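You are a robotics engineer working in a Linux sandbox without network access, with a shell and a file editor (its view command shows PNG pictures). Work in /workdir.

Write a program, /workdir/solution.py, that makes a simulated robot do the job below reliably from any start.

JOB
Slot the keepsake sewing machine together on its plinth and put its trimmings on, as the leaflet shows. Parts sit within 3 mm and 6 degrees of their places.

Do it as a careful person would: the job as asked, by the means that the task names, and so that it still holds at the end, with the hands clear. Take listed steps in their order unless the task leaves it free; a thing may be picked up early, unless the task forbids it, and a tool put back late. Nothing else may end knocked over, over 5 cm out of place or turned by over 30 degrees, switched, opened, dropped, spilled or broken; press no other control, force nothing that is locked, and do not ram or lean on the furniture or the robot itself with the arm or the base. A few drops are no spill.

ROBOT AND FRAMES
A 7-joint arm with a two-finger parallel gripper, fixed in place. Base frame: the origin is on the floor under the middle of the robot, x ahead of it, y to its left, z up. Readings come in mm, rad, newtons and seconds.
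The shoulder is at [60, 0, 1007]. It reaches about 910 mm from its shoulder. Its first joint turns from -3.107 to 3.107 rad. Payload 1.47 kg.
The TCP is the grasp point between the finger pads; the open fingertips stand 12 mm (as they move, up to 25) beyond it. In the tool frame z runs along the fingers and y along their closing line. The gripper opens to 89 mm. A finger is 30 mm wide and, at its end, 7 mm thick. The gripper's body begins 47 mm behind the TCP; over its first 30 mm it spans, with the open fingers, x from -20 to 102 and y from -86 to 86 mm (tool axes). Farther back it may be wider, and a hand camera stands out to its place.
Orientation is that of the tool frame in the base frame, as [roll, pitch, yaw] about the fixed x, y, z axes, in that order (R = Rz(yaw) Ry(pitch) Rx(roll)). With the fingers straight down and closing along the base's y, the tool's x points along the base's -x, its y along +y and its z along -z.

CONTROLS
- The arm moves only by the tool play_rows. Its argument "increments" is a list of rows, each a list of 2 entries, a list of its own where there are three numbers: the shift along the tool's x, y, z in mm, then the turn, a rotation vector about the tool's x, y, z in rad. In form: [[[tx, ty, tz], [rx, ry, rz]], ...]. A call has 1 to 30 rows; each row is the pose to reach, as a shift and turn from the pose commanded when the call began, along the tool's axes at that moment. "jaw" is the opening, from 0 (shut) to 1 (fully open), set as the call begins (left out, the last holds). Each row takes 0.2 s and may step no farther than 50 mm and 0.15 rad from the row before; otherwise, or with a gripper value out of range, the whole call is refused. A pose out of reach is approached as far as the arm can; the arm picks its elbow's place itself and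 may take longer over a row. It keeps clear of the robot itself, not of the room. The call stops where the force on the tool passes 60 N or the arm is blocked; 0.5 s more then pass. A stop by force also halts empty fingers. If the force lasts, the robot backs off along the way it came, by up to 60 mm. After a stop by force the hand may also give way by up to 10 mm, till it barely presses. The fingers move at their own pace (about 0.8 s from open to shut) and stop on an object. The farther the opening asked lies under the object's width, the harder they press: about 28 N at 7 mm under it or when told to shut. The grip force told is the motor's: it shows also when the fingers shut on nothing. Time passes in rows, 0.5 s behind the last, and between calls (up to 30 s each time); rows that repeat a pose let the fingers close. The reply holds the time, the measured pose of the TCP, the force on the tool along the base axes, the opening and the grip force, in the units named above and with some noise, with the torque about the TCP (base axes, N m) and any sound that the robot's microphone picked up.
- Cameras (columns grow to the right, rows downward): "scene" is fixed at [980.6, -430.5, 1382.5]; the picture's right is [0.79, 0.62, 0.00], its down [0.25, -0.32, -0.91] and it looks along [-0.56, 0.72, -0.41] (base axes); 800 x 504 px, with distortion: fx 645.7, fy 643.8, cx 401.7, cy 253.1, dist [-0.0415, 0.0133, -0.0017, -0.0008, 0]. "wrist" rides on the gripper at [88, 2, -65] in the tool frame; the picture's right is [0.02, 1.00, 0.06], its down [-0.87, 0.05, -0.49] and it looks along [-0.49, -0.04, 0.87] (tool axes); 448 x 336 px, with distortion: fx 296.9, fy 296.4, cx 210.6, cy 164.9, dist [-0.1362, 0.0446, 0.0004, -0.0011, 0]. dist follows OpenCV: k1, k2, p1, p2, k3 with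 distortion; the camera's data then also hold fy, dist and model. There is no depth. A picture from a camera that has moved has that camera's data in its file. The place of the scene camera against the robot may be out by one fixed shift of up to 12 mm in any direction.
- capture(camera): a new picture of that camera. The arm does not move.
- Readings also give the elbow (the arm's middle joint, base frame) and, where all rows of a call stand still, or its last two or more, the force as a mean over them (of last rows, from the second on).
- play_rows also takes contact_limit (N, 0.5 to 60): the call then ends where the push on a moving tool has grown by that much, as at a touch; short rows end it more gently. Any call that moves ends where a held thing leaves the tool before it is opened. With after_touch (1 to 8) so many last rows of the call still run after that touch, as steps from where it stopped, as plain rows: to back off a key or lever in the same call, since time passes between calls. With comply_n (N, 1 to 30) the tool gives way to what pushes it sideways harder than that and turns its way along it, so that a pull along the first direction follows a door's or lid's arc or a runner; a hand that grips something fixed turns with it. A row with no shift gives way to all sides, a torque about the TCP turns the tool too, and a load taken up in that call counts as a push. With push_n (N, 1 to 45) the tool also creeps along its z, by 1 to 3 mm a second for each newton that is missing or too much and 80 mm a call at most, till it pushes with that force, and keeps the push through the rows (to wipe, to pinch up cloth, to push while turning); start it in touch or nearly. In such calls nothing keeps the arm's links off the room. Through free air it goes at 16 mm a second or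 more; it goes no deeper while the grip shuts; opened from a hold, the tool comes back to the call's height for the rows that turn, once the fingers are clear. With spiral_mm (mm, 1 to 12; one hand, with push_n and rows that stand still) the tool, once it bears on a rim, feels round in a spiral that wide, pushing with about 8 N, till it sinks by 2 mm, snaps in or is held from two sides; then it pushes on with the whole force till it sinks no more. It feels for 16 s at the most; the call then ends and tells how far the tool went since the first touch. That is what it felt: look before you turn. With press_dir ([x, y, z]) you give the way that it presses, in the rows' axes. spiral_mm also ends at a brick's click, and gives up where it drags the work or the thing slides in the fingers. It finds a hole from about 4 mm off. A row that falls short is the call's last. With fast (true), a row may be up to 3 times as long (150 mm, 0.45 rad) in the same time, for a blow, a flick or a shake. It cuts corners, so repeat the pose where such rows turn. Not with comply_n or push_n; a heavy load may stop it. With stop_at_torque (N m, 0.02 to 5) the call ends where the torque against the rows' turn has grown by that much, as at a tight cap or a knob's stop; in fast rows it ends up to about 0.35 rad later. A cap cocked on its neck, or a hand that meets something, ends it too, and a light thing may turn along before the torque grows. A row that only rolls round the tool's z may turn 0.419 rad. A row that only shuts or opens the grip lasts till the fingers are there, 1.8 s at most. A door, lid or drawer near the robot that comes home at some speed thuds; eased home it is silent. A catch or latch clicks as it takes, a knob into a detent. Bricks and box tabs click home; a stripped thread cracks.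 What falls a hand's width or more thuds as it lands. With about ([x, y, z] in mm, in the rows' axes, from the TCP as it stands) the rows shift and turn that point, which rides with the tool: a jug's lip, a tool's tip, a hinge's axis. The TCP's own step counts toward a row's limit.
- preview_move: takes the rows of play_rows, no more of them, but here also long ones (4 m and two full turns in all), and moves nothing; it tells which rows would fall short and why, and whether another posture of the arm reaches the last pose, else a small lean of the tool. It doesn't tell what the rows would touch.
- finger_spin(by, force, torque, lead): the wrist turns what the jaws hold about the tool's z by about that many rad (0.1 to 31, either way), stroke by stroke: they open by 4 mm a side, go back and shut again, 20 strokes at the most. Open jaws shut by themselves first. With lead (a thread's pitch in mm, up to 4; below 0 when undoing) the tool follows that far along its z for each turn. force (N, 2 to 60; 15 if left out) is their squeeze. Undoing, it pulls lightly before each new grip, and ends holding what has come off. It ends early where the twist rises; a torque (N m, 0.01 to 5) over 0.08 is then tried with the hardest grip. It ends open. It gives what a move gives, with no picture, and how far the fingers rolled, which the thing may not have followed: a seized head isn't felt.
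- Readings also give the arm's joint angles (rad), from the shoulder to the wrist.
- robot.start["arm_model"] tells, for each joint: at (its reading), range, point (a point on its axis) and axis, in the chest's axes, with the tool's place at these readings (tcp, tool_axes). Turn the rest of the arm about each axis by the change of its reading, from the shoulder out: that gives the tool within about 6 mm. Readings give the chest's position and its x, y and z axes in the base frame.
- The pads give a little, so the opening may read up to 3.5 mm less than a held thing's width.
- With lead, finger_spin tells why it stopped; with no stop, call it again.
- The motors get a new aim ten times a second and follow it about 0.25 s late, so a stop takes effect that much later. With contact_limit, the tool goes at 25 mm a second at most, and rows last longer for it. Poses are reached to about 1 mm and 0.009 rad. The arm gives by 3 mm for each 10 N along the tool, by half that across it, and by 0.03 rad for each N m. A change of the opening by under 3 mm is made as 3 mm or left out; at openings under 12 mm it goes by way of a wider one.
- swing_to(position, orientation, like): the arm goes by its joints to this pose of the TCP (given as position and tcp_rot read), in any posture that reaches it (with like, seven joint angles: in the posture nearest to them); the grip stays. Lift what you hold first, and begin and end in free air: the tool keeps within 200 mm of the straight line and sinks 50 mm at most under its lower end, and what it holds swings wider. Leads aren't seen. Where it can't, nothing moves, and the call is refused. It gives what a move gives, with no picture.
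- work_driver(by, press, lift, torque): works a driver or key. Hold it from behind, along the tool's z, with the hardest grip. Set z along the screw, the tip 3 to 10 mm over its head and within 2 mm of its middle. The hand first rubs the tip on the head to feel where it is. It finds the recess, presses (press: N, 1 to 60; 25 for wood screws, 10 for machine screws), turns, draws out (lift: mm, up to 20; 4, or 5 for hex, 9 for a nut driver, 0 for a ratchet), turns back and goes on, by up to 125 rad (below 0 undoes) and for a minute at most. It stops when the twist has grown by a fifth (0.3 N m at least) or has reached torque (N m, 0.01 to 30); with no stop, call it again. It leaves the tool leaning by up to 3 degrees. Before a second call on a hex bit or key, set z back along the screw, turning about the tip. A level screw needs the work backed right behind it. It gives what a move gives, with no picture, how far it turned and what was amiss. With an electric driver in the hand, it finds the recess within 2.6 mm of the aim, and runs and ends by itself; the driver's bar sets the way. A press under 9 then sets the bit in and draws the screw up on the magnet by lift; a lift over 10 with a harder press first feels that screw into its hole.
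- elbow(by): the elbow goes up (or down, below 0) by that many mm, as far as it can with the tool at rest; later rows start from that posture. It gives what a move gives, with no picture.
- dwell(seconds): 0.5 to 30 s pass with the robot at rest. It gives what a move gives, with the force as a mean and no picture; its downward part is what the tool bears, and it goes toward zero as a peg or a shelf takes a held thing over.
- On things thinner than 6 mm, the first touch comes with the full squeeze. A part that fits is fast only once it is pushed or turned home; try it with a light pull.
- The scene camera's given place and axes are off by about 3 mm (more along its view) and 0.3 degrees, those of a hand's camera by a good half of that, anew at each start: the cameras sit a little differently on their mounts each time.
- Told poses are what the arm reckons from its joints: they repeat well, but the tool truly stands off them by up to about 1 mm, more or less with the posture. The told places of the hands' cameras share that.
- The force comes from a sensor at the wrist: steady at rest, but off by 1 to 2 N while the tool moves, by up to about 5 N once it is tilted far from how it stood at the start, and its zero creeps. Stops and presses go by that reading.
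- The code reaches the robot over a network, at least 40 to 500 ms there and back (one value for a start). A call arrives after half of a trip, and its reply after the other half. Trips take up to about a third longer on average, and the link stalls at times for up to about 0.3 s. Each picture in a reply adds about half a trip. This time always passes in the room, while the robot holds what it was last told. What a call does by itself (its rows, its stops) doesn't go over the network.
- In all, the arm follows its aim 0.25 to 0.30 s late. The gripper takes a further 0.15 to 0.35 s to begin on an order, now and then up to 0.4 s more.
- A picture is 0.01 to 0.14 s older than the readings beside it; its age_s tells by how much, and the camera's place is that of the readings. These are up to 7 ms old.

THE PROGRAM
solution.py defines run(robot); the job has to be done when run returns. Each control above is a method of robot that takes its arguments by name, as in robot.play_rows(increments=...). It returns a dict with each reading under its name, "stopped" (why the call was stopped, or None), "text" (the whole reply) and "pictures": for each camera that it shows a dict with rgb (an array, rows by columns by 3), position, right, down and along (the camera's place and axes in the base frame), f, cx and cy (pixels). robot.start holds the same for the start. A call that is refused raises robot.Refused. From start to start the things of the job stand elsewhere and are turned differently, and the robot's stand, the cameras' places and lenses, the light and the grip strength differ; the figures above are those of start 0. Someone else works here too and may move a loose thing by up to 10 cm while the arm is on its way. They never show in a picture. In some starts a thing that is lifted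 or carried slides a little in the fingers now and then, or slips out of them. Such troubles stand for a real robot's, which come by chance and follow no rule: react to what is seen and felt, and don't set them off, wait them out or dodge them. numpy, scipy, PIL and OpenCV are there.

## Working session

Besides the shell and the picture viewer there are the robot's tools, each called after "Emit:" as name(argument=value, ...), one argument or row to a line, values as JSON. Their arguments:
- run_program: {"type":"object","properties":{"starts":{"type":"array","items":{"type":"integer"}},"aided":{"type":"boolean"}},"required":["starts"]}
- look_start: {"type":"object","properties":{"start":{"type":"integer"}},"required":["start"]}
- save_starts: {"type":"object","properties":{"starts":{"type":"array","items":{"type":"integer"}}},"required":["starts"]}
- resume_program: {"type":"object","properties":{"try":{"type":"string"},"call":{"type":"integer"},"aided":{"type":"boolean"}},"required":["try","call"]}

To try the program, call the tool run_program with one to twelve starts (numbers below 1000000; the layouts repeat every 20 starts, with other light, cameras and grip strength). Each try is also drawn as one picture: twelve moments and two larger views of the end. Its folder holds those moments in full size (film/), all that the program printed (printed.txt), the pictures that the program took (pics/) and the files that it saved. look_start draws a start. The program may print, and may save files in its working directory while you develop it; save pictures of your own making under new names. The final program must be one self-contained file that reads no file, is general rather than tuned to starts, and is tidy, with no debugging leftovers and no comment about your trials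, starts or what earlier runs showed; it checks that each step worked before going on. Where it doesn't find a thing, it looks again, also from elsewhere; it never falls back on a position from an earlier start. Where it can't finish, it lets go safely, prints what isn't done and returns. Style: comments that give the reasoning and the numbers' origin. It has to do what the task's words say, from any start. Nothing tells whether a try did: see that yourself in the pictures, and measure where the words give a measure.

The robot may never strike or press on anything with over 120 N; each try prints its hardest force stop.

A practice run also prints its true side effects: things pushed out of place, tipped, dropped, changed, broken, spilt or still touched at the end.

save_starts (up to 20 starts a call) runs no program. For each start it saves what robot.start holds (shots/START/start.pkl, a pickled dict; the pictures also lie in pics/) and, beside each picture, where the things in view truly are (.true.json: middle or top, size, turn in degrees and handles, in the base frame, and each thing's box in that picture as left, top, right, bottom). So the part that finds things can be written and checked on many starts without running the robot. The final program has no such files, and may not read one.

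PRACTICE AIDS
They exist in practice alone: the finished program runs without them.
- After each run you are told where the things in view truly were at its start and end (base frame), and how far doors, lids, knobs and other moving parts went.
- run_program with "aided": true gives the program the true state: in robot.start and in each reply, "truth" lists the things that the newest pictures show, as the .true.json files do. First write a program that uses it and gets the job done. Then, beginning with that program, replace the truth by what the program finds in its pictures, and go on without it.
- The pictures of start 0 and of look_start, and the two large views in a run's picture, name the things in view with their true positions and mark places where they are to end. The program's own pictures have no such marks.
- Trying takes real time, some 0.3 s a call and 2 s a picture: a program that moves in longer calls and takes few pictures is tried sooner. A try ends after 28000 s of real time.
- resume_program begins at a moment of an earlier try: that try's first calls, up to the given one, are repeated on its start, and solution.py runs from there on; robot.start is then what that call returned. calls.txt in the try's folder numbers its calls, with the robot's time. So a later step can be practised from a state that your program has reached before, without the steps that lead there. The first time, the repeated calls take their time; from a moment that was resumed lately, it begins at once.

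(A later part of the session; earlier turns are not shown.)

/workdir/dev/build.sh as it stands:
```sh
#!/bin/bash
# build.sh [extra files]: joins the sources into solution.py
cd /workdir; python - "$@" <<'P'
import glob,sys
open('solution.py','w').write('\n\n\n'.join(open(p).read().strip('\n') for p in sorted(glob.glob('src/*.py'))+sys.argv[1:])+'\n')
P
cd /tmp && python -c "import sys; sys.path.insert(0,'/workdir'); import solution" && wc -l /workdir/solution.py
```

```bash
cd /workdir && cat src/40_bench.py
```

```text
# ---------------------------------------------- the table and what stands on it

TABLE_HEIGHT = 740.0      # an ordinary table; only the first search begins there
FOUND = 0.22              # support of a true match; bare table or another thing gives under 0.15
SURE = 0.4                # support at which no better match is looked for
HEADROOM = 14.0           # kept over everything on the way
LITTER = 20.0             # height of small things that may stand unnoticed on the table
SHOVE = 115.0             # someone may move a thing by up to 10 cm
LEFTMOST = 1.75           # bearing beyond which the arm meets the robot's own post
TABLE_PLACES = [(-280, 20), (-250, -160), (200, -170), (260, 40)]      # with the plinth, they cover this kit's end of the table
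DECK_OVER = np.pi - 0.66  # upside down, the deck rests on one edge and its pins: atan(18 / 23) short of half a turn


def lying(part):
    """The tilts in which a part comes to rest on a flat top."""
    if part.round:
        return [pose(turn=(0, angle, 0)) for angle in (0, np.pi / 2, np.pi)]
    angle = np.pi / 2 if part.kind.slots else DECK_OVER
    return [pose(turn=(way * angle, 0, 0)) for way in (0, 1, -1)]


def leaning(part):
    """Tilts in steps of about 0.35 rad, for a part that leans on something."""
    return [pose(turn=(0, tilt, 0)) @ upright(yaw=spin) for tilt in np.linspace(0, np.pi, 11)
            for spin in np.linspace(0, 2 * np.pi / len(part.kind.twins), 1 + int(18 * np.sin(tilt) / len(part.kind.twins)), endpoint=False)]


class Bench:
    """Knows where things are, keeps that up to date, and moves the hand about over them."""

    def __init__(self, robot):
        self.robot, self.arm = robot, Arm(robot)
        self.cameras = {name: Camera(picture, name == "wrist") for name, picture in robot.start["pictures"].items()}
        self.level = TABLE_HEIGHT
        self.plinth = Body("plinth", PLINTH, scale=0.96, colour="wood")
        self.stand, self.rest = Body("parts stand", STAND, colour="teal"), Body("rest", REST, scale=0.93, colour="grey")
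        self.leaflets, self.bare = [], None   # this kit's leaflet and its neighbour; the map of the bare table
        self.parts = [Part(*step) for step in STEPS]
        self.machine = [self.plinth]          # and the parts that sit in their places

    def things(self, *but):
        return [thing for thing in [self.plinth, self.stand, self.rest, *self.leaflets, *self.parts]
                if thing.pose is not None and thing not in but]

    def obstacles(self, *but):
        """A plate that has not been found may stand in any of its slots."""
        missing = [part for part in self.parts if part.pose is None]
        return self.things(*but) + [part.at(place) for part in missing for place in self.free_slots(part)]

    def view(self, name, picture):
        return View(self.cameras[name], picture, self.arm.hand(round(self.arm.gap)).at(self.arm.pose))

    def look(self, name="wrist"):
        if name == "wrist":
            self.arm.settle()
        return self.view(name, self.robot.capture(camera=name)["pictures"][name])

    # ......................................................... getting about

    def terrain(self, *but):
        """A function that tells how far points must rise to keep their headroom, also sideways."""
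        heights = np.full((800, 800), self.level + LITTER, np.float32)

        def cells(points):
            return tuple((points[:, :2] / CELL + 400.5).astype(int).clip(0, 799).T)

        for thing in self.obstacles(*but):
            skin = thing.skin()
            np.maximum.at(heights, cells(skin), skin[:, 2])
        heights = cv2.dilate(heights, cv2.getStructuringElement(cv2.MORPH_ELLIPSE, (9, 9))) + HEADROOM
        return lambda points: (heights[cells(points)] - points[:, 2]).max()

    def wall_room(self, points):
        """How far the points keep in front of the leaflet's back, some 8 mm behind which the wall begins."""
        return min((leaflet.scale * leaflet.high[1] - apply(inv(leaflet.pose), points)[:, 1].max()
                    for leaflet in self.leaflets[:1]), default=np.inf)

    def allowed(self, hand, points):
        """The nearest pose that is within reach and keeps the points (tool frame) off the wall."""
        lack = HEADROOM - self.wall_room(apply(hand, points))
        return self.arm.within_reach(pose(-lack * self.leaflets[0].pose[:3, 1]) @ hand if lack > 0 else hand, 40)

    def way(self, target, turn, points, rise, low):
        """Poses that lead over the terrain to the target, with that turn about the vertical."""
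        start = self.arm.pose
        course = [start] + [self.allowed(place, points) for place in self.arm.course(start, target, 10, turn, 0.06)]
        needed = np.array([place[2, 3] + rise(apply(place, points)) for place in course])
        lowest = min(start[2, 3], target[2, 3]) if low else [place[2, 3] for place in course]
        needed = np.maximum(ndimage.maximum_filter1d(needed, 3), lowest)
        needed[[0, -1]] = np.maximum(needed[[0, -1]], (start[2, 3], target[2, 3]))
        needed = np.minimum(np.maximum.accumulate(needed), np.maximum.accumulate(needed[::-1])[::-1])
        return [raised(place, height - place[2, 3]) for place, height in zip(course, needed)]

    def aloft(self, hand):
        """The hand turned as it is, with its middle above the leaflet's height and half way from the robot to the wall."""
        middle = apply(hand, (0, 0, -130))
        return pose(apply(upright(*self.arm.shoulder[:2], self.level, min(self.arm.bearing(middle), LEFTMOST)), (380, 0, 420)) - middle) @ hand

    def travel(self, target, load=None):
        """Take the hand, and the part in it, to the target or as low over it as is free all round.

        A part is never carried higher than need be.  The hand turns the long way round where the joints call for it.
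        """
        arm, rise = self.arm, self.terrain(load)
        points = arm.skin(round(arm.gap))
        if load:
            points = np.vstack([points, apply(inv(arm.pose), load.skin())])

        def cross(end, most_overrun=np.inf):
            turn = wrap(yaw_of(end) - yaw_of(arm.pose))
            way = self.way(end, turn, points, rise, bool(load))
            if arm.overrun(way):
                way = min([way] + [self.way(end, turn + extra, points, rise, bool(load)) for extra in (-2 * np.pi, 2 * np.pi)], key=arm.overrun)
            there = False
            with suppress(OutOfReach):
                if arm.overrun(way) < most_overrun:
                    arm.go(way, 20 if load else 35)
                    there = True
            arm.lift_elbow(not load and rise(apply(arm.pose, points)) < -70)
            return there

        if (cross(target, 0.4) or cross(target, 0.1)) and (load or not arm.flipped):
            return
        # Only another posture helps.  The change may swing the hand by 200 mm, so it is made high up.
        cross(self.aloft(arm.pose))
        if rise(apply(arm.pose, points)) < -70:
            arm.swing(self.aloft(target), self.allowed(target, points))
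        if not cross(target):
            raise OutOfReach("the arm fell short")

    def viewpoint(self, point, heading, distance, lean=0.0):
        """The hand's pose that sets its camera on the point, from `heading` off the arm's bearing."""
        hand = hand_pose((0, 0, 0), self.arm.bearing(point) + heading, lean)
        hand[:3, 3] = point - apply(hand @ self.arm.mount, (0, -0.1 * distance, distance))      # above the fingers in the picture
        return hand

    def hidden(self, thing, hand):
        """The share of a thing that others hide from the camera, with the hand at that pose."""
        skin, eye = thing.skin(max(6, round(thing.radius / 8))), (hand @ self.arm.mount)[:3, 3]
        screens = [self.arm.hand(round(self.arm.gap)).at(hand), *self.things(thing)]
        return np.any([screen.hides(skin, eye, -0.3) for screen in screens], axis=0).mean()

    def look_from(self, place):
        with suppress(OutOfReach):       # a picture from nearby will do
            self.travel(place)
        return self.look()

    def look_round(self, thing, count, distance=200):
        """Pictures of a thing from the free sides on which least of it is hidden."""
        arm, rise, options = self.arm, self.terrain(), []
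        points = arm.skin(round(arm.gap))
        for heading, lean in itertools.product(np.linspace(-2.5, 2.5, 11), (0.45, 0.1, -0.25, -0.6)):
            hand = self.viewpoint(thing.middle, heading, distance, lean)
            aim = unit((hand @ arm.mount)[:3, 3] - thing.middle)
            hand = self.allowed(pose(aim * max(0, rise(apply(hand, points)))) @ hand, points)
            hand = raised(hand, max(0, rise(apply(hand, points))))
            if (angles := arm.joints_for(hand)) is not None:
                eye = (hand @ arm.mount)[:3, 3]
                side = unit(eye - thing.middle)
                # A thing leaves the picture 0.4 rad off the aim; flat views show the table poorly.
                cost = 3 * self.hidden(thing, hand) + norm(eye - thing.middle) / 150 + 10 * max(0, norm(side - aim) - 0.2) + 2 * max(0, 0.75 - side[2])
                options.append((cost + arm.strain(hand), hand, side, angles[6]))
        views = []
        for _ in range(count):
            _, hand, side, _ = min(options, key=lambda option: option[0] + 0.12 * abs(option[3] - arm.state["joint angles"][6]))
            views.append(self.look_from(hand))
            options = [(cost + 4 * max(0, 0.7 - norm(other - side)), place, other, roll) for cost, place, other, roll in options]
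        return views

    def overviews(self, *places):
        """Pictures from high up of places on the table, given as (x, y) from the middle of the leaflet's foot."""
        patches = [Body("patch", STAND, self.leaflets[0].frame(x, y, BOARD / 2), 0.6) for x, y in places]
        return [self.look_round(patch, 1, 360)[0] for patch in patches]

    # ......................................................... the first look

    def survey(self):
        """Find everything, and measure the kit's scale, the table's height and the cameras' errors."""
        plinth, wrist, scene = self.plinth, self.cameras["wrist"], self.cameras["scene"]
        views = self.find_plinth()
        # Seen from all sides, the plinth shows up the camera's error.  At 260 mm the fingers clear the stand's plates.
        close = [self.viewpoint(plinth.middle, heading, 260, lean) for heading, lean in ((2.2, 0), (0.8, -0.4), (-0.8, -0.4), (-2.2, 0))]
        views += [self.look_from(raised(hand, max(0, self.level + 150 - hand[2, 3]))) for hand in close]
        views += self.overviews(*TABLE_PLACES[1:])
        for reach in (10, 4):
            refine([plinth], views, [], UNSURE, 0.03, {wrist: (2, 2, 3, 0.004, 0.004, 0.004)}, reach)
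        plinth.pose = upright(*plinth.pose[:3, 3], yaw_of(plinth.pose))
        self.level = plinth.lowest
        self.find_leaflets(views)
        self.map_table(views)
        for thing in [self.stand, *self.parts]:
            thing.scale = plinth.scale
        self.find_stand(views)
        self.find_standing([*self.parts, self.rest], views)
        # The sides are alike.  The nearer one goes first, since the hand may have to lean over its slot for the other.
        sides = [part for part in self.things() if part.solids is SIDE]
        for side, place in zip(sides, sorted((side.pose for side in sides), key=lambda place: self.arm.radius(place[:3, 3]))):
            side.pose = place

        overview = self.look("scene")
        shifts = np.array(list(itertools.product(np.arange(-20, 21, 2), np.arange(-20, 21, 2), [0]))) @ overview.pose[:3, :3].T
        scene.fix = pose((plinth.middle - best_shift(plinth, [overview], shifts, 4)[1].middle) @ overview.pose[:3, :3])
        refine(self.things(*self.leaflets, self.rest), [overview], [], FIXED, 0, {scene: (5, 5, 10, 0.006, 0.006, 0.006)})

    def find_plinth(self):
        """Sweep the camera over each place where the first pictures show wood, till plinth and leaflet are seen."""
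        arm, plinth, top = self.arm, self.plinth, [TABLE_HEIGHT + BOARD]
        first = [self.view(*picture) for picture in self.robot.start["pictures"].items()]
        for spot, heading in itertools.product(blobs(plinth, first, [], arm.shoulder, 800, top, 3), (2.0, -2.0)):
            bearings = np.minimum(arm.bearing(spot) + np.array([0.65, 0.25, -0.15, -0.55]), LEFTMOST)
            arc_points = [apply(upright(*arm.shoulder[:2], TABLE_HEIGHT, bearing), (530, 0, 0)) for bearing in bearings]      # at mid reach
            views = [self.look_from(self.viewpoint(point, heading, 400)) for point in arc_points]
            found, share = search(plinth, views, [], blobs(plinth, views, [], spot, 400, top, 2), ONE_WAY, UNSURE)
            if share > 1.5 * FOUND:
                plinth.pose, self.level = found.pose, found.lowest
                self.find_leaflets(views)
                if self.leaflets:
                    return views
        raise Setback("the plinth and its leaflet are nowhere to be seen")

    def find_leaflets(self, views):
        """The leaflet marks out the table and the wall, and serves as a white card."""
        if leaflet := find_leaflet(views, self.level, self.plinth.middle, self.arm.bearing(self.plinth.middle)):
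            # Another kit's leaflet stands roughly in line on its left, from where the table between them ends.
            gap = leaflet.point([[(x, 60, 0) for x in np.arange(-250, -420, -CELL)]])
            bare = ndimage.median_filter(overhead(views, "table", gap)[0].max(axis=0)[0], 3) > 0.5
            end = -250 - CELL * np.cumprod(bare).sum()
            self.leaflets = [leaflet, Body("leaflet", LEAFLET, leaflet.frame(end - 215, -15, 0), 1.1)]
            paper = paper_tint(leaflet, views)
            for camera in self.cameras.values():
                camera.paper = paper

    def find_stand(self, views):
        """The teal sides give the grey stand away, and tell its back."""
        stand, others = self.stand, self.things()
        spots = blobs(stand, views, others, self.plinth.middle, 500, [self.level + 60], 2)
        found, share = search(stand, views, others, spots, ONE_WAY, FLAT, self.level, 85)
        if share > FOUND:
            teal = min(apply(inv(found.pose), spots), key=norm)
            stand.pose = self.rested(found) @ TWO_WAYS[int(teal[1] < 0)]

    def map_table(self, views):
        points = grid((*self.plinth.middle[:2], self.level), 480)
        self.bare = points, overhead(views, "table", points)[0].max(axis=0) > 0.7

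    def table_share(self, spots, width=75):
        """How much of a square round each spot is table, bare or with things on it."""
        points, bare = self.bare
        table = ndimage.distance_transform_edt(ndimage.distance_transform_edt(~bare) < 7) >= 7       # closes bites of a small part's size
        for board in {self.plinth, self.stand} & {*self.things()}:
            table |= board.surrounds(points.reshape(-1, 3), 10).reshape(table.shape)
        column, row = np.rint((spots - points[0, 0])[:, :2] / CELL).astype(int).clip(0, len(bare) - 1).T
        return ndimage.uniform_filter(ndimage.binary_fill_holes(table).astype(float), round(width / CELL))[row, column]

    def credit(self, found, share):
        """A match's support, halved over the table's border, where corners of other things mimic parts."""
        return share and share * (1 if self.table_share(found.skin(), CELL).mean() > 0.7 else 0.5)

    def free_slots(self, part):
        places = [self.stand.frame(*slot) @ way for slot in part.kind.slots for way in TWO_WAYS if self.stand.pose is not None]
        return [place for place in places if all(norm(other.pose[:3, 3] - place[:3, 3]) > 20 for other in self.things(part))]

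    def standing_matches(self, thing, views):
        """Matches for a plate in the stand's slots, or for a small thing on the table, the likeliest first."""
        others = self.things()
        if thing is not self.rest and thing.kind.slots:
            yield best_fit([thing.at(place) for place in self.free_slots(thing)], views, others, FLAT)
            return
        spots = blobs(thing, views, others, self.plinth.middle, 450, [self.level + 15], 60)
        # A part may stand at the table's edge; for the rest, that grey edge itself would pass.
        for spot in spots[self.table_share(spots) > (0.6 if thing is self.rest else 0.1)][:16]:
            if thing is self.rest:            # it lies on either side, and has a size of its own
                yield search(thing, views, others, [spot], [np.eye(4), ON_EDGE], FLAT, self.level, growth=0.08)
            elif thing.solids is DECK:        # it may lean on the rest
                yield search(thing, views, others, [spot], ONE_WAY, FREE)
            else:
                yield search(thing, views, others, [spot], ONE_WAY, FLAT, self.level)

    def find_standing(self, things, views):
        for thing in sorted(things, key=lambda thing: thing.colour == "silver"):       # the rest's end would pass for the thimble
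            best, most = None, FOUND
            for found, share in self.standing_matches(thing, views):
                if (credit := self.credit(found, share)) > most:
                    best, most = found, credit
                if most > SURE:
                    break
            if best:
                thing.pose, thing.scale = self.rested(best), best.scale

    # ......................................................... keeping track

    def rested(self, thing):
        """The thing's pose, laid true where it all but lies flat on the table or a board."""
        axis = np.abs(thing.pose[2, :3]).argmax()
        turn = np.cross(thing.pose[:3, axis] * np.sign(thing.pose[2, axis]), UP)
        if norm(turn) * thing.radius > 4.5:       # more than the pictures can mistake a rim's height by
            return thing.pose
        flat = thing.at(about(thing.middle, turn) @ thing.pose)
        gap = min((level - flat.lowest for level in (self.level, self.plinth.pose[2, 3])), key=abs)
        return raised(flat.pose, gap) if abs(gap) < 2.5 else thing.pose

    def track(self, thing, views):
        """Correct a thing's pose from new pictures; False if it is not there."""
        tries = [([0], FLAT if tilt_of(thing.pose) < 0.03 else FREE)]
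        if thing in self.parts and thing.kind.slots:       # a plate can be knocked aslant in its slot
            tries.append(([-0.06, 0.06, -0.12, 0.12], (2, 2, 1, 0.03, 0.06, 0.02)))
        for angles, leeway in tries:
            guesses = [thing.at(thing.pose @ pose(turn=(angle, 0, 0))) for angle in angles]
            found, share = best_fit(guesses, views, self.things(thing), leeway)
            if share > FOUND:
                thing.pose = found.pose if leeway is FLAT else self.rested(found)
                return True
        return False

    def track_machine(self, views):
        """The plinth is loose and gives way a little at each part; False if it is not there."""
        twins, others = [body.at(body.pose) for body in self.machine], self.things(*self.machine)
        refine(twins, views, others, (5, 5, 0.3, 0, 0, 0.1), reach=10)
        there = support(twins, views, others) > FOUND
        if there:
            self.move_machine(twins[0].pose)
        return there

    def move_machine(self, place):
        motion = place @ inv(self.plinth.pose)
        for body in self.machine:
            body.pose = motion @ body.pose

    def find_machine(self, views):
        """Look for the plinth and what is on it, as one thing, round where it was."""
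        plinth, others = self.plinth, self.things(*self.machine)
        solids = PLINTH + [solid.moved(upright(*part.seat)) for part in self.machine[1:] for solid in part.solids]
        whole = Body("machine", solids, plinth.pose, plinth.scale)
        found, share = search(whole, views, others, [whole.middle], ONE_WAY, FLAT, self.level, SHOVE)
        if share < FOUND:
            raise Setback("the plinth is nowhere to be seen")
        self.move_machine(found.pose)

    def track_stand(self, views):
        """Follow the stand, and the plates in it, also if it has been shoved."""
        stand, before = self.stand, self.stand.pose
        plates = [thing for thing in self.things(stand) if tilt_of(thing.pose) < 0.15 and stand.distance(thing.skin()).min() < -3]
        if not self.track(stand, views):
            found, share = search(stand, views, self.things(stand, *plates), [stand.middle], ONE_WAY, FLAT, self.level, SHOVE)
            if share > FOUND:
                stand.pose = self.rested(found) @ TWO_WAYS[int(found.pose[:3, 0] @ before[:3, 0] < 0)]
        for plate in plates:
            plate.pose = stand.pose @ inv(before) @ plate.pose

    def take_stock(self):
        """After a surprise: look over the whole table again.  Returns the pictures."""
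        self.arm.set_gap(WIDEST)
        views = self.overviews(*TABLE_PLACES) + self.look_round(self.plinth, 2, 330)
        self.map_table(views)
        if not self.track_machine(views):
            self.find_machine(views)
        if self.stand.pose is None:
            self.find_stand(views)
        else:
            self.track_stand(views)
        loose = [thing for thing in [*self.parts, self.rest] if thing not in self.machine]
        for thing in loose:
            if thing.pose is not None and not self.track(thing, views):
                thing.pose = None
        self.find_standing([thing for thing in loose if thing.pose is None], views)
        return views

    def clearings(self, part):
        """Bare places on the table; first those that are roomy, near the part and within easy reach."""
        points, bare = self.bare
        bare = bare.copy()
        for thing in self.things(part):
            for height in (8, 40):
                bare[bare] = thing.distance(points[bare] + height * UP) > 2
        room = ndimage.distance_transform_edt(np.pad(bare, 1))[1:-1, 1:-1] * CELL
        merit = np.minimum(room, part.radius + 45) - 0.03 * norm(points - part.middle, axis=2) - 0.1 * abs(self.arm.radius(points) - 500)
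        for _ in range(6):
            spot = points.reshape(-1, 3)[merit.argmax()]
            merit[norm(points - spot, axis=2) < 40] = -np.inf
            yield spot

    def identify(self, part, views, centre):
        """The best match for a part that lies anyhow round a place: (the part there, its support)."""
        others, top = self.things(part), self.plinth.pose[2, 3]

        def merit(found, share):
            if not share:
                return 0
            gaps = [found.lowest - self.level] + [other.distance(found.skin()).min() for other in others if other not in self.leaflets]
            return self.credit(found, share) * (gaps[0] > -4 and min(gaps) < 4)       # it neither floats nor sinks into the table

        best, most = best_fit([part.at(place) for place in [self.plinth.frame(*part.seat), *self.free_slots(part)]], views, others, FLAT)
        spots = blobs(part, views, others, centre, 100, self.level + np.arange(5, 130, 8), 12)
        for (tilts, level), spot in itertools.product([(lying(part), self.level), (lying(part), top), (leaning(part), None)],
                                                      spots[self.table_share(spots, 30) > 0.3][:3]):
            if most < 1.2 * SURE:
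                found, share = search(part, views, others, [spot], tilts, FREE, level)
                if share > FOUND / 2 and part.solids is WHEEL:       # its rim fits however it is spun
                    spins = [about(found.point(HUB), angle * found.pose[:3, 1]) for angle in np.arange(0, 2 * np.pi, 0.15)]
                    found, share = best_fit([found.at(spin @ found.pose) for spin in spins], views, others, FREE)
                best, most = max((best, most), (found, merit(found, share)), key=lambda match: match[1])
        return best, most

    def hunt(self, part, near, overviews):
        """Look closely for a part at the places given, then wherever the overviews show its colour.  Returns the pictures of it."""
        spots, best = [np.r_[spot[:2], self.level + BOARD] for spot in near], (FOUND, None, None)
        if overviews:
            coloured = blobs(part, overviews, self.things(part), self.plinth.middle, 480, self.level + np.arange(5, 130, 12), 40)
            rise = self.terrain(*self.leaflets)
            coloured = [spot for spot in coloured[self.table_share(coloured) > 0.1] if rise(spot[None]) > -part.radius][:6]
            spots += sorted(coloured, key=lambda spot: norm(spot - spots[-1]))
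        while spots and best[0] < 0.8 * SURE:
            part.pose = pose(spots[0])            # to be kept clear of meanwhile
            views = self.look_round(part, 3, 190 + part.radius)
            found, share = self.identify(part, views, spots[0])
            best = max(best, (share, found, views), key=lambda match: match[0])
            spots = [spot for spot in spots if norm((spot - spots[0])[:2]) > 50]
        part.pose = best[1] and self.rested(best[1])
        if part.pose is None:
            raise Setback(f"the {part.name} is nowhere to be seen")
        return best[2]
```

```bash
cd /workdir && cat dev/harness.py dev/odd.sh dev/drop.py; ls runs | tail -30
```

```text
# ===== development harness (not part of the final program) =====
import pickle, time, traceback, types
_f=open('dbg.txt','w'); _log=[]; _truth={}; _t0=time.time(); _run=run; _job=[]; _events=[]
np.set_printoptions(precision=2,suppress=True,linewidth=200)
def dbg(*a): print(*a,file=_f,flush=True)
_KEY={'side':'machine side','yellow spool':'yellow mini','purple spool':'purple mini','rest':'grey rest','leaflet':'keepsake'}
class _Robot:
    def __init__(s,r): s.r=r; s.start=r.start; s.Refused=r.Refused; s.last=r.start; _log.append(('start',r.start))
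    def __getattr__(s,n):
        def call(**k):
            rep=getattr(s.r,n)(**k)
            if n=='capture': _log.append(('p%d'%len(_log),{**s.last,**rep})); _moved(rep)
            else:
                s.last=rep
                odd=[l for l in rep['text'].split('\n') if l.startswith(('heard','out of reach'))]
                if n=='swing_to' or odd or rep['stopped'] and 'as was asked' not in rep['stopped']: dbg('     !',n,odd,rep['stopped'],'z=%.0f'%rep['position'][2])
            return rep
        return call
def _moved(rep):
    for t in rep.get('truth',[]):
        n=t['name']
        if 'side' in n or _cur and _KEY.get(_cur[0],_cur[0]) in n: _truth[n]=t['centre']; continue
        if n in _truth and norm(np.subtract(_truth[n],t['centre']))>2.5: dbg('     TRUTH moved',n,np.subtract(t['centre'],_truth[n]),'tilt',t['tilt']); _truth[n]=t['centre']
        _truth.setdefault(n,t['centre'])
_cur=[]
def _err(b,back=1):
    ts=[t for _,r in _log[-back:] for t in r.get('truth',[]) if _KEY.get(b.name,b.name) in t['name']]
    if b.pose is None: return 'NONE'
    if not ts: return '@%s t%.0f'%(b.middle.round(),np.degrees(tilt_of(b.pose)))
    t=min(ts[::-1],key=lambda t:norm(t['centre']-b.middle)); return 'err%s t%.0f/%d'%((b.middle-t['centre']).round(1),np.degrees(tilt_of(b.pose)),t['tilt'])
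def _snap(tag,**k):
    b=_job[0].bench
    _events.append(dict(tag=tag,n=len(_log),level=b.level,scale=b.plinth.scale,fix={n:c.fix for n,c in b.cameras.items()},held=_job[0].held,state={k:v for k,v in b.arm.state.items() if k!='pictures'},
        poses=[t.pose for t in [b.plinth,b.stand,b.rest]+b.parts],leaflets=[(l.pose,l.scale) for l in b.leaflets],paper=b.cameras['wrist'].paper,rest=b.rest.scale,bare=b.bare and (b.bare[0][0,0],np.packbits(b.bare[1])) if tag in ('transfer','hunt') else None,built=[b.parts.index(p) for p in b.machine[1:]],**k))
def _wrap(cls,name,after=None):
    old=getattr(cls,name)
    def new(s,*a,**k):
        b=_job[0].bench; t=time.time()
        _snap(name,args=[b.parts.index(x) if isinstance(x,Part) and x in b.parts else [v.n for v in x] if isinstance(x,list) and x and isinstance(x[0],View) else tuple(x) if isinstance(x,Grip) else x if isinstance(x,np.ndarray) else None for x in a])
        e=len(_events)-1; r=old(s,*a,**k)
        if after: dbg('  [e%d p%d] %s'%(e,len(_log)-1,name),*after(s,r,*a),*(['(%.0fs)'%(time.time()-t)] if time.time()-t>8 else []))
        return r
    setattr(cls,name,new)
_view=Bench.view
def _v(s,*a): v=_view(s,*a); v.n=len(_log)-1; return v
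Bench.view=_v
_sup=[]; _support=support; _best=best_fit; _fits=[]
def support(*a): r=_support(*a); _sup.append(round(float(r),2)); return r
def best_fit(*a,**k): r=_best(*a,**k); _fits.append((r[0],round(float(r[1]),2))); return r
def _rel(a,b): d=b@inv(a); return np.r_[(b-a)[:3,3],np.degrees(turn_of(d))].round(1)
_wrap(Bench,'survey',lambda s,r:['level %.1f scale %.3f'%(s.level,s.plinth.scale),[f[1] for f in _fits if f[1]>.2],_err(s.leaflets[0],99)]+['\n      %s %s'%(b.name,_err(b,99)) for b in [s.plinth,s.stand,s.rest]+s.parts])
_wrap(Bench,'track',lambda s,r,t,v:[t.name,r,_fits[-1][1],_err(t,len(v))])
_wrap(Bench,'track_machine',lambda s,r,v:[r,_sup[-1],_rel(_events[-1]['poses'][0],s.plinth.pose)[[0,1,2,5]],_err(s.plinth,len(v))])
_wrap(Bench,'find_machine',lambda s,r,v:[_fits[-1][1],_err(s.plinth,len(v))])
_wrap(Bench,'hunt',lambda s,r,p,near,v:[p.name,_err(p,3)])
_wrap(Bench,'identify',lambda s,r,p,v,c:[p.name,c.round(),'%.2f'%r[1],[f[1] for f in _fits[-4:]],r[0] and _err(r[0],3)])
_wrap(Bench,'take_stock',lambda s,r:['lost:']+[t.name for t in [s.stand,s.rest]+s.parts if t.pose is None])
_wrap(Planner,'transfer',lambda s,r,t,*a:[s.part.name,'->',t.base.name]+([None] if r is None else ['cost %.1f w%.0f open%d lean %.2f room %.1f'%(r[0].cost,r[0].width,r[0].opening,np.pi-tilt_of(r[1]@r[0].pose),s.room(r[1]@r[0].pose,r[0].opening))]))
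_wrap(Job,'pick',lambda s,r,p,g:['gap',s.arm.gap])
_wrap(Job,'check_hold',lambda s,r,p,v:['SLID' if _events[-1]['held'] is not s.held else '',[f[1] for f in _fits[-2:]],_rel(_events[-1]['held'],inv(s.arm.pose)@_fits[-1][0].pose)[[0,1,2,4]],_err(p,len(v))])
_wrap(Job,'sits',lambda s,r,p,v:[r,_fits[-1][1],_rel(p.pose,_fits[-1][0].pose),_err(p,len(v))])
_feel=Arm.feel; _fl=[]
def _f2(s,t,way,force):
    r=_feel(s,t,way,force); _fl.append((round(float(r)-4,1),np.round(s.state['ft_force']).astype(int).tolist()))
    if force in(3,4,5) and r>1.2: dbg('     feel',force,'short %.1f'%r,s.state['ft_force'])
    return r
Arm.feel=_f2
_press=Job.press
def _p2(s,home,*a):
    _fl.clear(); r=_press(s,home,*a); dbg('     press %.1f'%r,*_fl); return r
Job.press=_p2
_fit=Job.fit
def _fit2(s,p): _cur[:]=[p.name]; dbg('==',p.name,'t=%.0f real=%.0f'%(s.arm.state['time_s'],time.time()-_t0),np.round(s.arm.state['joint angles'],1)); return _fit(s,p)
Job.fit=_fit2
def _sb(s,*a): Exception.__init__(s,*a); dbg('  SETBACK',*a)
Setback.__init__=_sb
_init=Job.__init__
def _i(s,r): _job.append(s); _init(s,r)
Job.__init__=_i
def run(robot):
    r=_Robot(robot)
    try:
        _run(r)
        b=_job[0].bench; dbg('END t=%.0f real=%.0f built %d'%(b.arm.state['time_s'],time.time()-_t0,len(b.machine)-1))
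    except Exception: dbg('CRASH',traceback.format_exc()); raise
    finally: pickle.dump(_log,open('log.pkl','wb')); pickle.dump(_events,open('events.pkl','wb'))
#!/bin/bash
# odd.sh RUN: the lines of dbg.txt that are not routine
grep -v "^      [a-z].* err\[\|track_machine True\|check_hold  \|pick gap\| track .* True\|! elbow\|sits True\|press -\?[01]\.[0-9] \|-> plinth cost [012]\." /workdir/runs/$1/dbg.txt | awk '/^==/{h=$0;next} {if(h)print h; h=""; print}' | cut -c1-${2:-170}

# ===== drop test =====
_rng=[]; _dropped=set(); _travel=Bench.travel; P_DROP=0.4
def _tr(s,target,load=None):
    if not _rng: _rng.append(np.random.default_rng(int(s.robot.start['pictures']['scene']['rgb'].sum())))
    if load is None or id(load) in _dropped: return _travel(s,target,load)
    _dropped.add(id(load))
    if _rng[0].random()>P_DROP: return _travel(s,target,load)
    go=s.arm.go; share=_rng[0].uniform(.1,1)
    s.arm.go=lambda way,step: go(way[:1+int(share*(len(way)-1))],step)
    try: _travel(s,target,load)
    finally: del s.arm.go
    s.arm.set_gap(max(12.5,s.arm.gap+5)); s.arm.state["text"]+=" left the tool"
    raise Setback('TEST DROP at %.2f z=%.0f gap %.1f'%(share,s.arm.pose[2,3],s.arm.gap))
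Bench.travel=_tr
017_start64
017_start65
018_start80
018_start81
018_start83
018_start84
018_start85
018_start86
018_start88
018_start89
018_start90
018_start96
018_start97
018_start98
019_start85
020_start104
020_start105
020_start82
020_start87
020_start91
020_start92
020_start93
020_start94
020_start95
020_start99
021_start91
022_start91
023_start62
023_start85
023_start91
```

```bash
cd /workdir && dev/build.sh
```

```text
1839 /workdir/solution.py
```

Emit:
run_program(
  starts=[106,107,108,109,110,111,112,113],
)

```text
start 106: the program ran to its end; ended at 2987 s after 1062 calls; force stops 0; side effects: none; picture: runs/024_start106/film.png
truly, at the start (base frame, mm): slotted plinth middle [487.0, 507.0, 761.0], turned -53.0 degrees; machine side middle [375.0, 675.0, 800.0], turned -31.0 degrees; machine side middle [350.0, 633.0, 800.0], turned -31.0 degrees; pink head plate middle [281.0, 615.0, 771.0], turned 149.0 degrees; hand wheel middle [353.0, 572.0, 774.0], turned 149.0 degrees; heart sign middle [291.0, 548.0, 772.0], turned 149.0 degrees; spool deck middle [431.0, 340.0, 758.0], turned 34.0 degrees; yellow miniature spool middle [538.0, 408.0, 758.0], turned 25.0 degrees; purple miniature spool middle [524.0, 304.0, 758.0], turned -47.0 degrees; pink pincushion middle [384.0, 396.0, 760.0], turned -38.0 degrees; silver thimble middle [596.0, 254.0, 757.0], turned -94.0 degrees; small cream petal ring middle [162.0, 687.0, 755.0], turned 20.0 degrees; large red petal ring middle [106.0, 751.0, 756.0], turned -26.0 degrees; grey parts stand middle [330.0, 613.0, 755.0], turned -31.0 degrees
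truly, at the end (base frame, mm): slotted plinth middle [486.0, 507.0, 761.0], turned -52.0 degrees; machine side middle [491.0, 503.0, 800.0], turned -52.0 degrees; machine side middle [510.0, 517.0, 800.0], turned -52.0 degrees; pink head plate middle [469.0, 550.0, 839.0], turned -142.0 degrees; hand wheel middle [536.0, 464.0, 832.0], turned 38.0 degrees; heart sign middle [460.0, 487.0, 772.0], turned 128.0 degrees; spool deck middle [510.0, 498.0, 853.0], turned -53.0 degrees; yellow miniature spool middle [500.0, 510.0, 857.0], turned 24.0 degrees; purple miniature spool middle [518.0, 486.0, 857.0], turned -49.0 degrees; pink pincushion middle [429.0, 537.0, 775.0], turned -80.0 degrees; silver thimble middle [500.0, 445.0, 773.0], turned -154.0 degrees; small cream petal ring middle [162.0, 687.0, 755.0], turned 20.0 degrees; large red petal ring middle [106.0, 751.0, 756.0], turned -26.0 degrees; grey parts stand middle [330.0, 613.0, 755.0], turned -31.0 degrees
Looking again: the side is not where it was.
Looking again: the fingers cannot get at the side.
Looking again: the side is nowhere to be seen.
Looking again: there is no place to put the side down.
Looking again: the heart sign is not where it was.
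Looking again: the fingers cannot get at the heart sign.
Looking again: the heart sign is nowhere to be seen.
Looking again: the fingers cannot get at the heart sign.

start 107: the program ran to its end; ended at 509 s after 341 calls; force stops 0; side effects: none; picture: runs/024_start107/film.png
truly, at the start (base frame, mm): slotted plinth middle [544.0, 398.0, 754.0], turned -52.0 degrees; machine side middle [382.0, 543.0, 792.0], turned -53.0 degrees; machine side middle [344.0, 515.0, 792.0], turned -53.0 degrees; pink head plate middle [274.0, 524.0, 764.0], turned 127.0 degrees; hand wheel middle [323.0, 457.0, 767.0], turned 127.0 degrees; heart sign middle [258.0, 459.0, 765.0], turned 127.0 degrees; spool deck middle [716.0, 220.0, 751.0], turned 24.0 degrees; yellow miniature spool middle [614.0, 261.0, 751.0], turned -129.0 degrees; purple miniature spool middle [421.0, 319.0, 751.0], turned 119.0 degrees; pink pincushion middle [680.0, 321.0, 753.0], turned 138.0 degrees; silver thimble middle [338.0, 376.0, 750.0], turned 114.0 degrees
truly, at the end (base frame, mm): slotted plinth middle [544.0, 399.0, 754.0], turned -51.0 degrees; machine side middle [550.0, 395.0, 792.0], turned -52.0 degrees; machine side middle [568.0, 409.0, 792.0], turned -52.0 degrees; pink head plate middle [527.0, 441.0, 831.0], turned -141.0 degrees; hand wheel middle [594.0, 357.0, 825.0], turned 39.0 degrees; heart sign middle [518.0, 379.0, 765.0], turned -51.0 degrees; spool deck middle [568.0, 391.0, 845.0], turned -51.0 degrees; yellow miniature spool middle [559.0, 402.0, 848.0], turned -77.0 degrees; purple miniature spool middle [577.0, 379.0, 848.0], turned 142.0 degrees; pink pincushion middle [487.0, 427.0, 768.0], turned 113.0 degrees; silver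 thimble middle [559.0, 337.0, 766.0], turned -125.0 degrees

start 108: the program ran to its end; ended at 1418 s after 662 calls; force stops 0; side effects: none; picture: runs/024_start108/film.png
truly, at the start (base frame, mm): slotted plinth middle [552.0, 349.0, 749.0], turned -53.0 degrees; machine side middle [484.0, 532.0, 789.0], turned -65.0 degrees; machine side middle [440.0, 511.0, 789.0], turned -65.0 degrees; pink head plate middle [371.0, 535.0, 760.0], turned 115.0 degrees; hand wheel middle [407.0, 458.0, 763.0], turned 115.0 degrees; heart sign middle [343.0, 473.0, 761.0], turned 115.0 degrees; spool deck middle [704.0, 150.0, 746.0], turned 159.0 degrees; yellow miniature spool middle [648.0, 105.0, 746.0], turned -46.0 degrees; purple miniature spool middle [842.0, 262.0, 746.0], turned 131.0 degrees; pink pincushion middle [509.0, 186.0, 749.0], turned 8.0 degrees; silver thimble middle [409.0, 309.0, 746.0], turned 2.0 degrees; keepsake leaflet middle [708.0, 458.0, 878.0], turned -53.0 degrees; grey parts stand middle [412.0, 506.0, 743.0], turned -65.0 degrees; grey rest middle [745.0, 221.0, 743.0], turned -45.0 degrees; small cream petal ring middle [250.0, 576.0, 744.0], turned 18.0 degrees
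truly, at the end (base frame, mm): slotted plinth middle [552.0, 349.0, 749.0], turned -52.0 degrees; machine side middle [558.0, 345.0, 789.0], turned -52.0 degrees; machine side middle [576.0, 360.0, 789.0], turned -52.0 degrees; pink head plate middle [535.0, 393.0, 829.0], turned -142.0 degrees; hand wheel middle [603.0, 306.0, 822.0], turned 38.0 degrees; heart sign middle [343.0, 473.0, 761.0], turned 115.0 degrees; spool deck middle [576.0, 341.0, 843.0], turned 128.0 degrees; yellow miniature spool middle [568.0, 352.0, 846.0], turned -1.0 degrees; purple miniature spool middle [842.0, 262.0, 746.0], turned 131.0 degrees; pink pincushion middle [509.0, 186.0, 749.0], turned 8.0 degrees; silver thimble middle [409.0, 309.0, 746.0], turned 2.0 degrees; keepsake leaflet middle [708.0, 458.0, 878.0], turned -53.0 degrees; grey parts stand middle [412.0, 506.0, 743.0], turned -65.0 degrees; grey rest middle [745.0, 221.0, 743.0], turned -45.0 degrees; small cream petal ring middle [250.0, 576.0, 744.0], turned 18.0 degrees
Looking again: the purple spool is nowhere to be seen.
Looking again: the purple spool is nowhere to be seen.
Looking again: the purple spool is nowhere to be seen.
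Looking again: the purple spool is nowhere to be seen.
Looking again: the purple spool is nowhere to be seen.
Looking again: the purple spool is nowhere to be seen.
Looking again: the purple spool is nowhere to be seen.
Looking again: the purple spool is nowhere to be seen.
Looking again: the purple spool is nowhere to be seen.
Looking again: the purple spool is nowhere to be seen.
Looking again: the purple spool is nowhere to be seen.
Looking again: the purple spool is nowhere to be seen.
Stopped: the purple spool could not be put in its place.  Not done: purple spool, thimble, pincushion, heart sign.

start 109: the program ran to its end; ended at 505 s after 339 calls; force stops 0; side effects: none; picture: runs/024_start109/film.png
truly, at the start (base frame, mm): slotted plinth middle [168.0, 496.0, 746.0], turned -124.0 degrees; machine side middle [22.0, 591.0, 785.0], turned -19.0 degrees; machine side middle [7.0, 545.0, 785.0], turned -19.0 degrees; pink head plate middle [-57.0, 513.0, 757.0], turned 161.0 degrees; hand wheel middle [22.0, 486.0, 760.0], turned 161.0 degrees; heart sign middle [-33.0, 451.0, 757.0], turned 161.0 degrees; spool deck middle [381.0, 310.0, 743.0], turned 26.0 degrees; yellow miniature spool middle [354.0, 378.0, 743.0], turned -135.0 degrees; purple miniature spool middle [107.0, 346.0, 743.0], turned -9.0 degrees; pink pincushion middle [269.0, 453.0, 745.0], turned -131.0 degrees; silver thimble middle [279.0, 351.0, 743.0], turned 173.0 degrees; grey rest middle [369.0, 424.0, 739.0], turned -16.0 degrees; keepsake leaflet middle [311.0, 619.0, 878.0], turned -30.0 degrees; ribbed parts board middle [731.0, 47.0, 739.0], turned -33.0 degrees
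truly, at the end (base frame, mm): slotted plinth middle [169.0, 496.0, 746.0], turned -124.0 degrees; machine side middle [167.0, 489.0, 785.0], turned -124.0 degrees; machine side middle [186.0, 476.0, 785.0], turned -124.0 degrees; pink head plate middle [205.0, 525.0, 824.0], turned 146.0 degrees; hand wheel middle [144.0, 435.0, 817.0], turned 146.0 degrees; heart sign middle [142.0, 515.0, 757.0], turned -124.0 degrees; spool deck middle [168.0, 471.0, 838.0], turned 56.0 degrees; yellow miniature spool middle [175.0, 483.0, 842.0], turned -94.0 degrees; purple miniature spool middle [160.0, 459.0, 842.0], turned 19.0 degrees; pink pincushion middle [179.0, 559.0, 761.0], turned 120.0 degrees; silver thimble middle [114.0, 464.0, 758.0], turned -80.0 degrees; grey rest middle [369.0, 424.0, 739.0], turned -16.0 degrees; keepsake leaflet middle [311.0, 619.0, 878.0], turned -30.0 degrees; ribbed parts board middle [731.0, 47.0, 739.0], turned -33.0 degrees

start 110: the program ran to its end; ended at 709 s after 386 calls; force stops 0; side effects: none; picture: runs/024_start110/film.png
truly, at the start (base frame, mm): slotted plinth middle [500.0, 293.0, 755.0], turned -28.0 degrees; machine side middle [404.0, 534.0, 794.0], turned -54.0 degrees; machine side middle [365.0, 505.0, 794.0], turned -54.0 degrees; pink head plate middle [294.0, 514.0, 765.0], turned 126.0 degrees; hand wheel middle [344.0, 447.0, 768.0], turned 126.0 degrees; heart sign middle [278.0, 450.0, 766.0], turned 126.0 degrees; spool deck middle [348.0, 308.0, 752.0], turned -13.0 degrees; yellow miniature spool middle [735.0, 231.0, 752.0], turned 77.0 degrees; purple miniature spool middle [400.0, 209.0, 752.0], turned -101.0 degrees; pink pincushion middle [557.0, 362.0, 754.0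], turned 144.0 degrees; silver thimble middle [510.0, 187.0, 751.0], turned 124.0 degrees; grey parts stand middle [339.0, 494.0, 749.0], turned -54.0 degrees; small cream petal ring middle [193.0, 608.0, 749.0], turned 13.0 degrees; large red petal ring middle [146.0, 679.0, 749.0], turned -33.0 degrees; leaf spray middle [307.0, 674.0, 747.0], turned -56.0 degrees
truly, at the end (base frame, mm): slotted plinth middle [503.0, 295.0, 755.0], turned -29.0 degrees; machine side middle [510.0, 293.0, 794.0], turned -29.0 degrees; machine side middle [521.0, 314.0, 794.0], turned -29.0 degrees; pink head plate middle [470.0, 328.0, 833.0], turned 61.0 degrees; hand wheel middle [566.0, 276.0, 827.0], turned 62.0 degrees; heart sign middle [487.0, 266.0, 766.0], turned 151.0 degrees; spool deck middle [528.0, 296.0, 847.0], turned -29.0 degrees; yellow miniature spool middle [516.0, 303.0, 851.0], turned 102.0 degrees; purple miniature spool middle [542.0, 289.0, 851.0], turned -48.0 degrees; pink pincushion middle [438.0, 298.0, 770.0], turned -106.0 degrees; silver thimble middle [542.0, 243.0, 767.0], turned 51.0 degrees; grey parts stand middle [339.0, 494.0, 749.0], turned -54.0 degrees; small cream petal ring middle [193.0, 608.0, 749.0], turned 13.0 degrees; large red petal ring middle [146.0, 679.0, 749.0], turned -33.0 degrees; leaf spray middle [307.0, 674.0, 747.0], turned -56.0 degrees
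Looking again: the fingers missed the yellow spool.

start 111: the program ran to its end; ended at 573 s after 346 calls; force stops 0; side effects: none; picture: runs/024_start111/film.png
truly, at the start (base frame, mm): slotted plinth middle [434.0, 332.0, 758.0], turned 130.0 degrees; machine side middle [307.0, 517.0, 797.0], turned -39.0 degrees; machine side middle [277.0, 480.0, 797.0], turned -39.0 degrees; pink head plate middle [271.0, 419.0, 769.0], turned -39.0 degrees; hand wheel middle [207.0, 471.0, 772.0], turned -39.0 degrees; heart sign middle [208.0, 405.0, 769.0], turned 141.0 degrees; spool deck middle [478.0, 164.0, 755.0], turned 77.0 degrees; yellow miniature spool middle [303.0, 264.0, 755.0], turned -22.0 degrees; purple miniature spool middle [396.0, 147.0, 755.0], turned 52.0 degrees; pink pincushion middle [631.0, 208.0, 757.0], turned 33.0 degrees; silver thimble middle [380.0, 230.0, 755.0], turned 54.0 degrees; grey parts stand middle [255.0, 463.0, 752.0], turned -39.0 degrees; keepsake leaflet middle [518.0, 474.0, 892.0], turned -47.0 degrees; grey rest middle [564.0, 185.0, 753.0], turned -65.0 degrees; small cream petal ring middle [101.0, 588.0, 753.0], turned 17.0 degrees
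truly, at the end (base frame, mm): slotted plinth middle [433.0, 331.0, 758.0], turned 130.0 degrees; machine side middle [427.0, 335.0, 797.0], turned 130.0 degrees; machine side middle [410.0, 320.0, 797.0], turned 130.0 degrees; pink head plate middle [451.0, 289.0, 836.0], turned 40.0 degrees; hand wheel middle [382.0, 371.0, 829.0], turned 40.0 degrees; heart sign middle [458.0, 352.0, 769.0], turned -50.0 degrees; spool deck middle [409.0, 339.0, 849.0], turned 130.0 degrees; yellow miniature spool middle [418.0, 328.0, 853.0], turned 8.0 degrees; purple miniature spool middle [400.0, 350.0, 853.0], turned 74.0 degrees; pink pincushion middle [491.0, 304.0, 773.0], turned 42.0 degrees; grey parts stand middle [255.0, 463.0, 752.0], turned -39.0 degrees; keepsake leaflet middle [518.0, 474.0, 892.0], turned -47.0 degrees; grey rest middle [564.0, 185.0, 753.0], turned -65.0 degrees; small cream petal ring middle [101.0, 588.0, 753.0], turned 17.0 degrees

start 112: the program ran to its end; ended at 571 s after 356 calls; force stops 0; side effects: none; picture: runs/024_start112/film.png
truly, at the start (base frame, mm): slotted plinth middle [325.0, 321.0, 750.0], turned 24.0 degrees; machine side middle [169.0, 528.0, 789.0], turned -32.0 degrees; machine side middle [144.0, 488.0, 789.0], turned -32.0 degrees; pink head plate middle [76.0, 472.0, 761.0], turned 148.0 degrees; hand wheel middle [145.0, 428.0, 764.0], turned 148.0 degrees; heart sign middle [84.0, 407.0, 761.0], turned 148.0 degrees; spool deck middle [539.0, 217.0, 754.0], turned -61.0 degrees; yellow miniature spool middle [400.0, 421.0, 748.0], turned 178.0 degrees; purple miniature spool middle [316.0, 491.0, 748.0], turned 66.0 degrees; pink pincushion middle [388.0, 210.0, 750.0],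 turned -100.0 degrees; silver thimble middle [504.0, 304.0, 747.0], turned -177.0 degrees; grey parts stand middle [124.0, 470.0, 745.0], turned -32.0 degrees; keepsake leaflet middle [435.0, 535.0, 891.0], turned -37.0 degrees; small cream petal ring middle [-35.0, 530.0, 745.0], turned 32.0 degrees; leaf spray middle [50.0, 630.0, 743.0], turned -37.0 degrees; grey rest middle [479.0, 247.0, 743.0], turned -30.0 degrees
truly, at the end (base frame, mm): slotted plinth middle [329.0, 322.0, 750.0], turned 23.0 degrees; machine side middle [335.0, 327.0, 789.0], turned 23.0 degrees; machine side middle [326.0, 347.0, 789.0], turned 23.0 degrees; pink head plate middle [285.0, 317.0, 827.0], turned 114.0 degrees; hand wheel middle [382.0, 359.0, 820.0], turned 113.0 degrees; heart sign middle [342.0, 293.0, 761.0], turned -157.0 degrees; spool deck middle [343.0, 343.0, 840.0], turned 24.0 degrees; yellow miniature spool middle [330.0, 337.0, 844.0], turned 174.0 degrees; purple miniature spool middle [356.0, 348.0, 844.0], turned 68.0 degrees; pink pincushion middle [288.0, 276.0, 765.0], turned -106.0 degrees; silver thimble middle [392.0, 321.0, 762.0], turned -75.0 degrees; grey parts stand middle [124.0, 470.0, 745.0], turned -33.0 degrees; keepsake leaflet middle [435.0, 535.0, 891.0], turned -37.0 degrees; small cream petal ring middle [-35.0, 530.0, 745.0], turned 32.0 degrees; leaf spray middle [50.0, 630.0, 743.0], turned -37.0 degrees; grey rest middle [480.0, 246.0, 743.0], turned -30.0 degrees

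start 113: the program ran to its end; ended at 614 s after 386 calls; force stops 0; side effects: none; picture: runs/024_start113/film.png
truly, at the start (base frame, mm): slotted plinth middle [411.0, 223.0, 763.0], turned 42.0 degrees; machine side middle [243.0, 475.0, 803.0], turned -42.0 degrees; machine side middle [210.0, 438.0, 803.0], turned -42.0 degrees; pink head plate middle [138.0, 433.0, 774.0], turned 138.0 degrees; hand wheel middle [201.0, 376.0, 777.0], turned 138.0 degrees; heart sign middle [135.0, 366.0, 775.0], turned 138.0 degrees; spool deck middle [543.0, 151.0, 761.0], turned 5.0 degrees; yellow miniature spool middle [451.0, 117.0, 761.0], turned 56.0 degrees; purple miniature spool middle [458.0, 63.0, 761.0], turned -42.0 degrees; pink pincushion middle [311.0, 384.0, 763.0], turned 146.0 degrees; silver thimble middle [398.0, 355.0, 760.0], turned -27.0 degrees; grey parts stand middle [187.0, 422.0, 758.0], turned -42.0 degrees; small cream petal ring middle [31.0, 489.0, 758.0], turned 29.0 degrees; keepsake leaflet middle [492.0, 477.0, 885.0], turned -41.0 degrees; leaf spray middle [121.0, 584.0, 755.0], turned -40.0 degrees; large red petal ring middle [-35.0, 543.0, 759.0], turned -17.0 degrees
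truly, at the end (base frame, mm): slotted plinth middle [409.0, 223.0, 763.0], turned 42.0 degrees; machine side middle [413.0, 229.0, 803.0], turned 42.0 degrees; machine side middle [397.0, 246.0, 803.0], turned 42.0 degrees; pink head plate middle [366.0, 203.0, 843.0], turned 132.0 degrees; hand wheel middle [449.0, 277.0, 836.0], turned 132.0 degrees; heart sign middle [431.0, 198.0, 775.0], turned 42.0 degrees; spool deck middle [416.0, 247.0, 857.0], turned 42.0 degrees; yellow miniature spool middle [405.0, 237.0, 861.0], turned 11.0 degrees; purple miniature spool middle [427.0, 258.0, 861.0], turned -81.0 degrees; pink pincushion middle [384.0, 164.0, 778.0], turned 146.0 degrees; silver thimble middle [471.0, 242.0, 776.0], turned 79.0 degrees; grey parts stand middle [186.0, 422.0, 758.0], turned -42.0 degrees; keepsake leaflet middle [492.0, 477.0, 885.0], turned -41.0 degrees; small cream petal ring middle [31.0, 489.0, 758.0], turned 29.0 degrees; leaf spray middle [121.0, 584.0, 755.0], turned -40.0 degrees; large red petal ring middle [-35.0, 543.0, 759.0], turned -17.0 degrees
```

```bash
cd /workdir && cp solution.py dev/final_024.py && dev/build.sh dev/harness.py
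```

```text
1927 /workdir/solution.py
```

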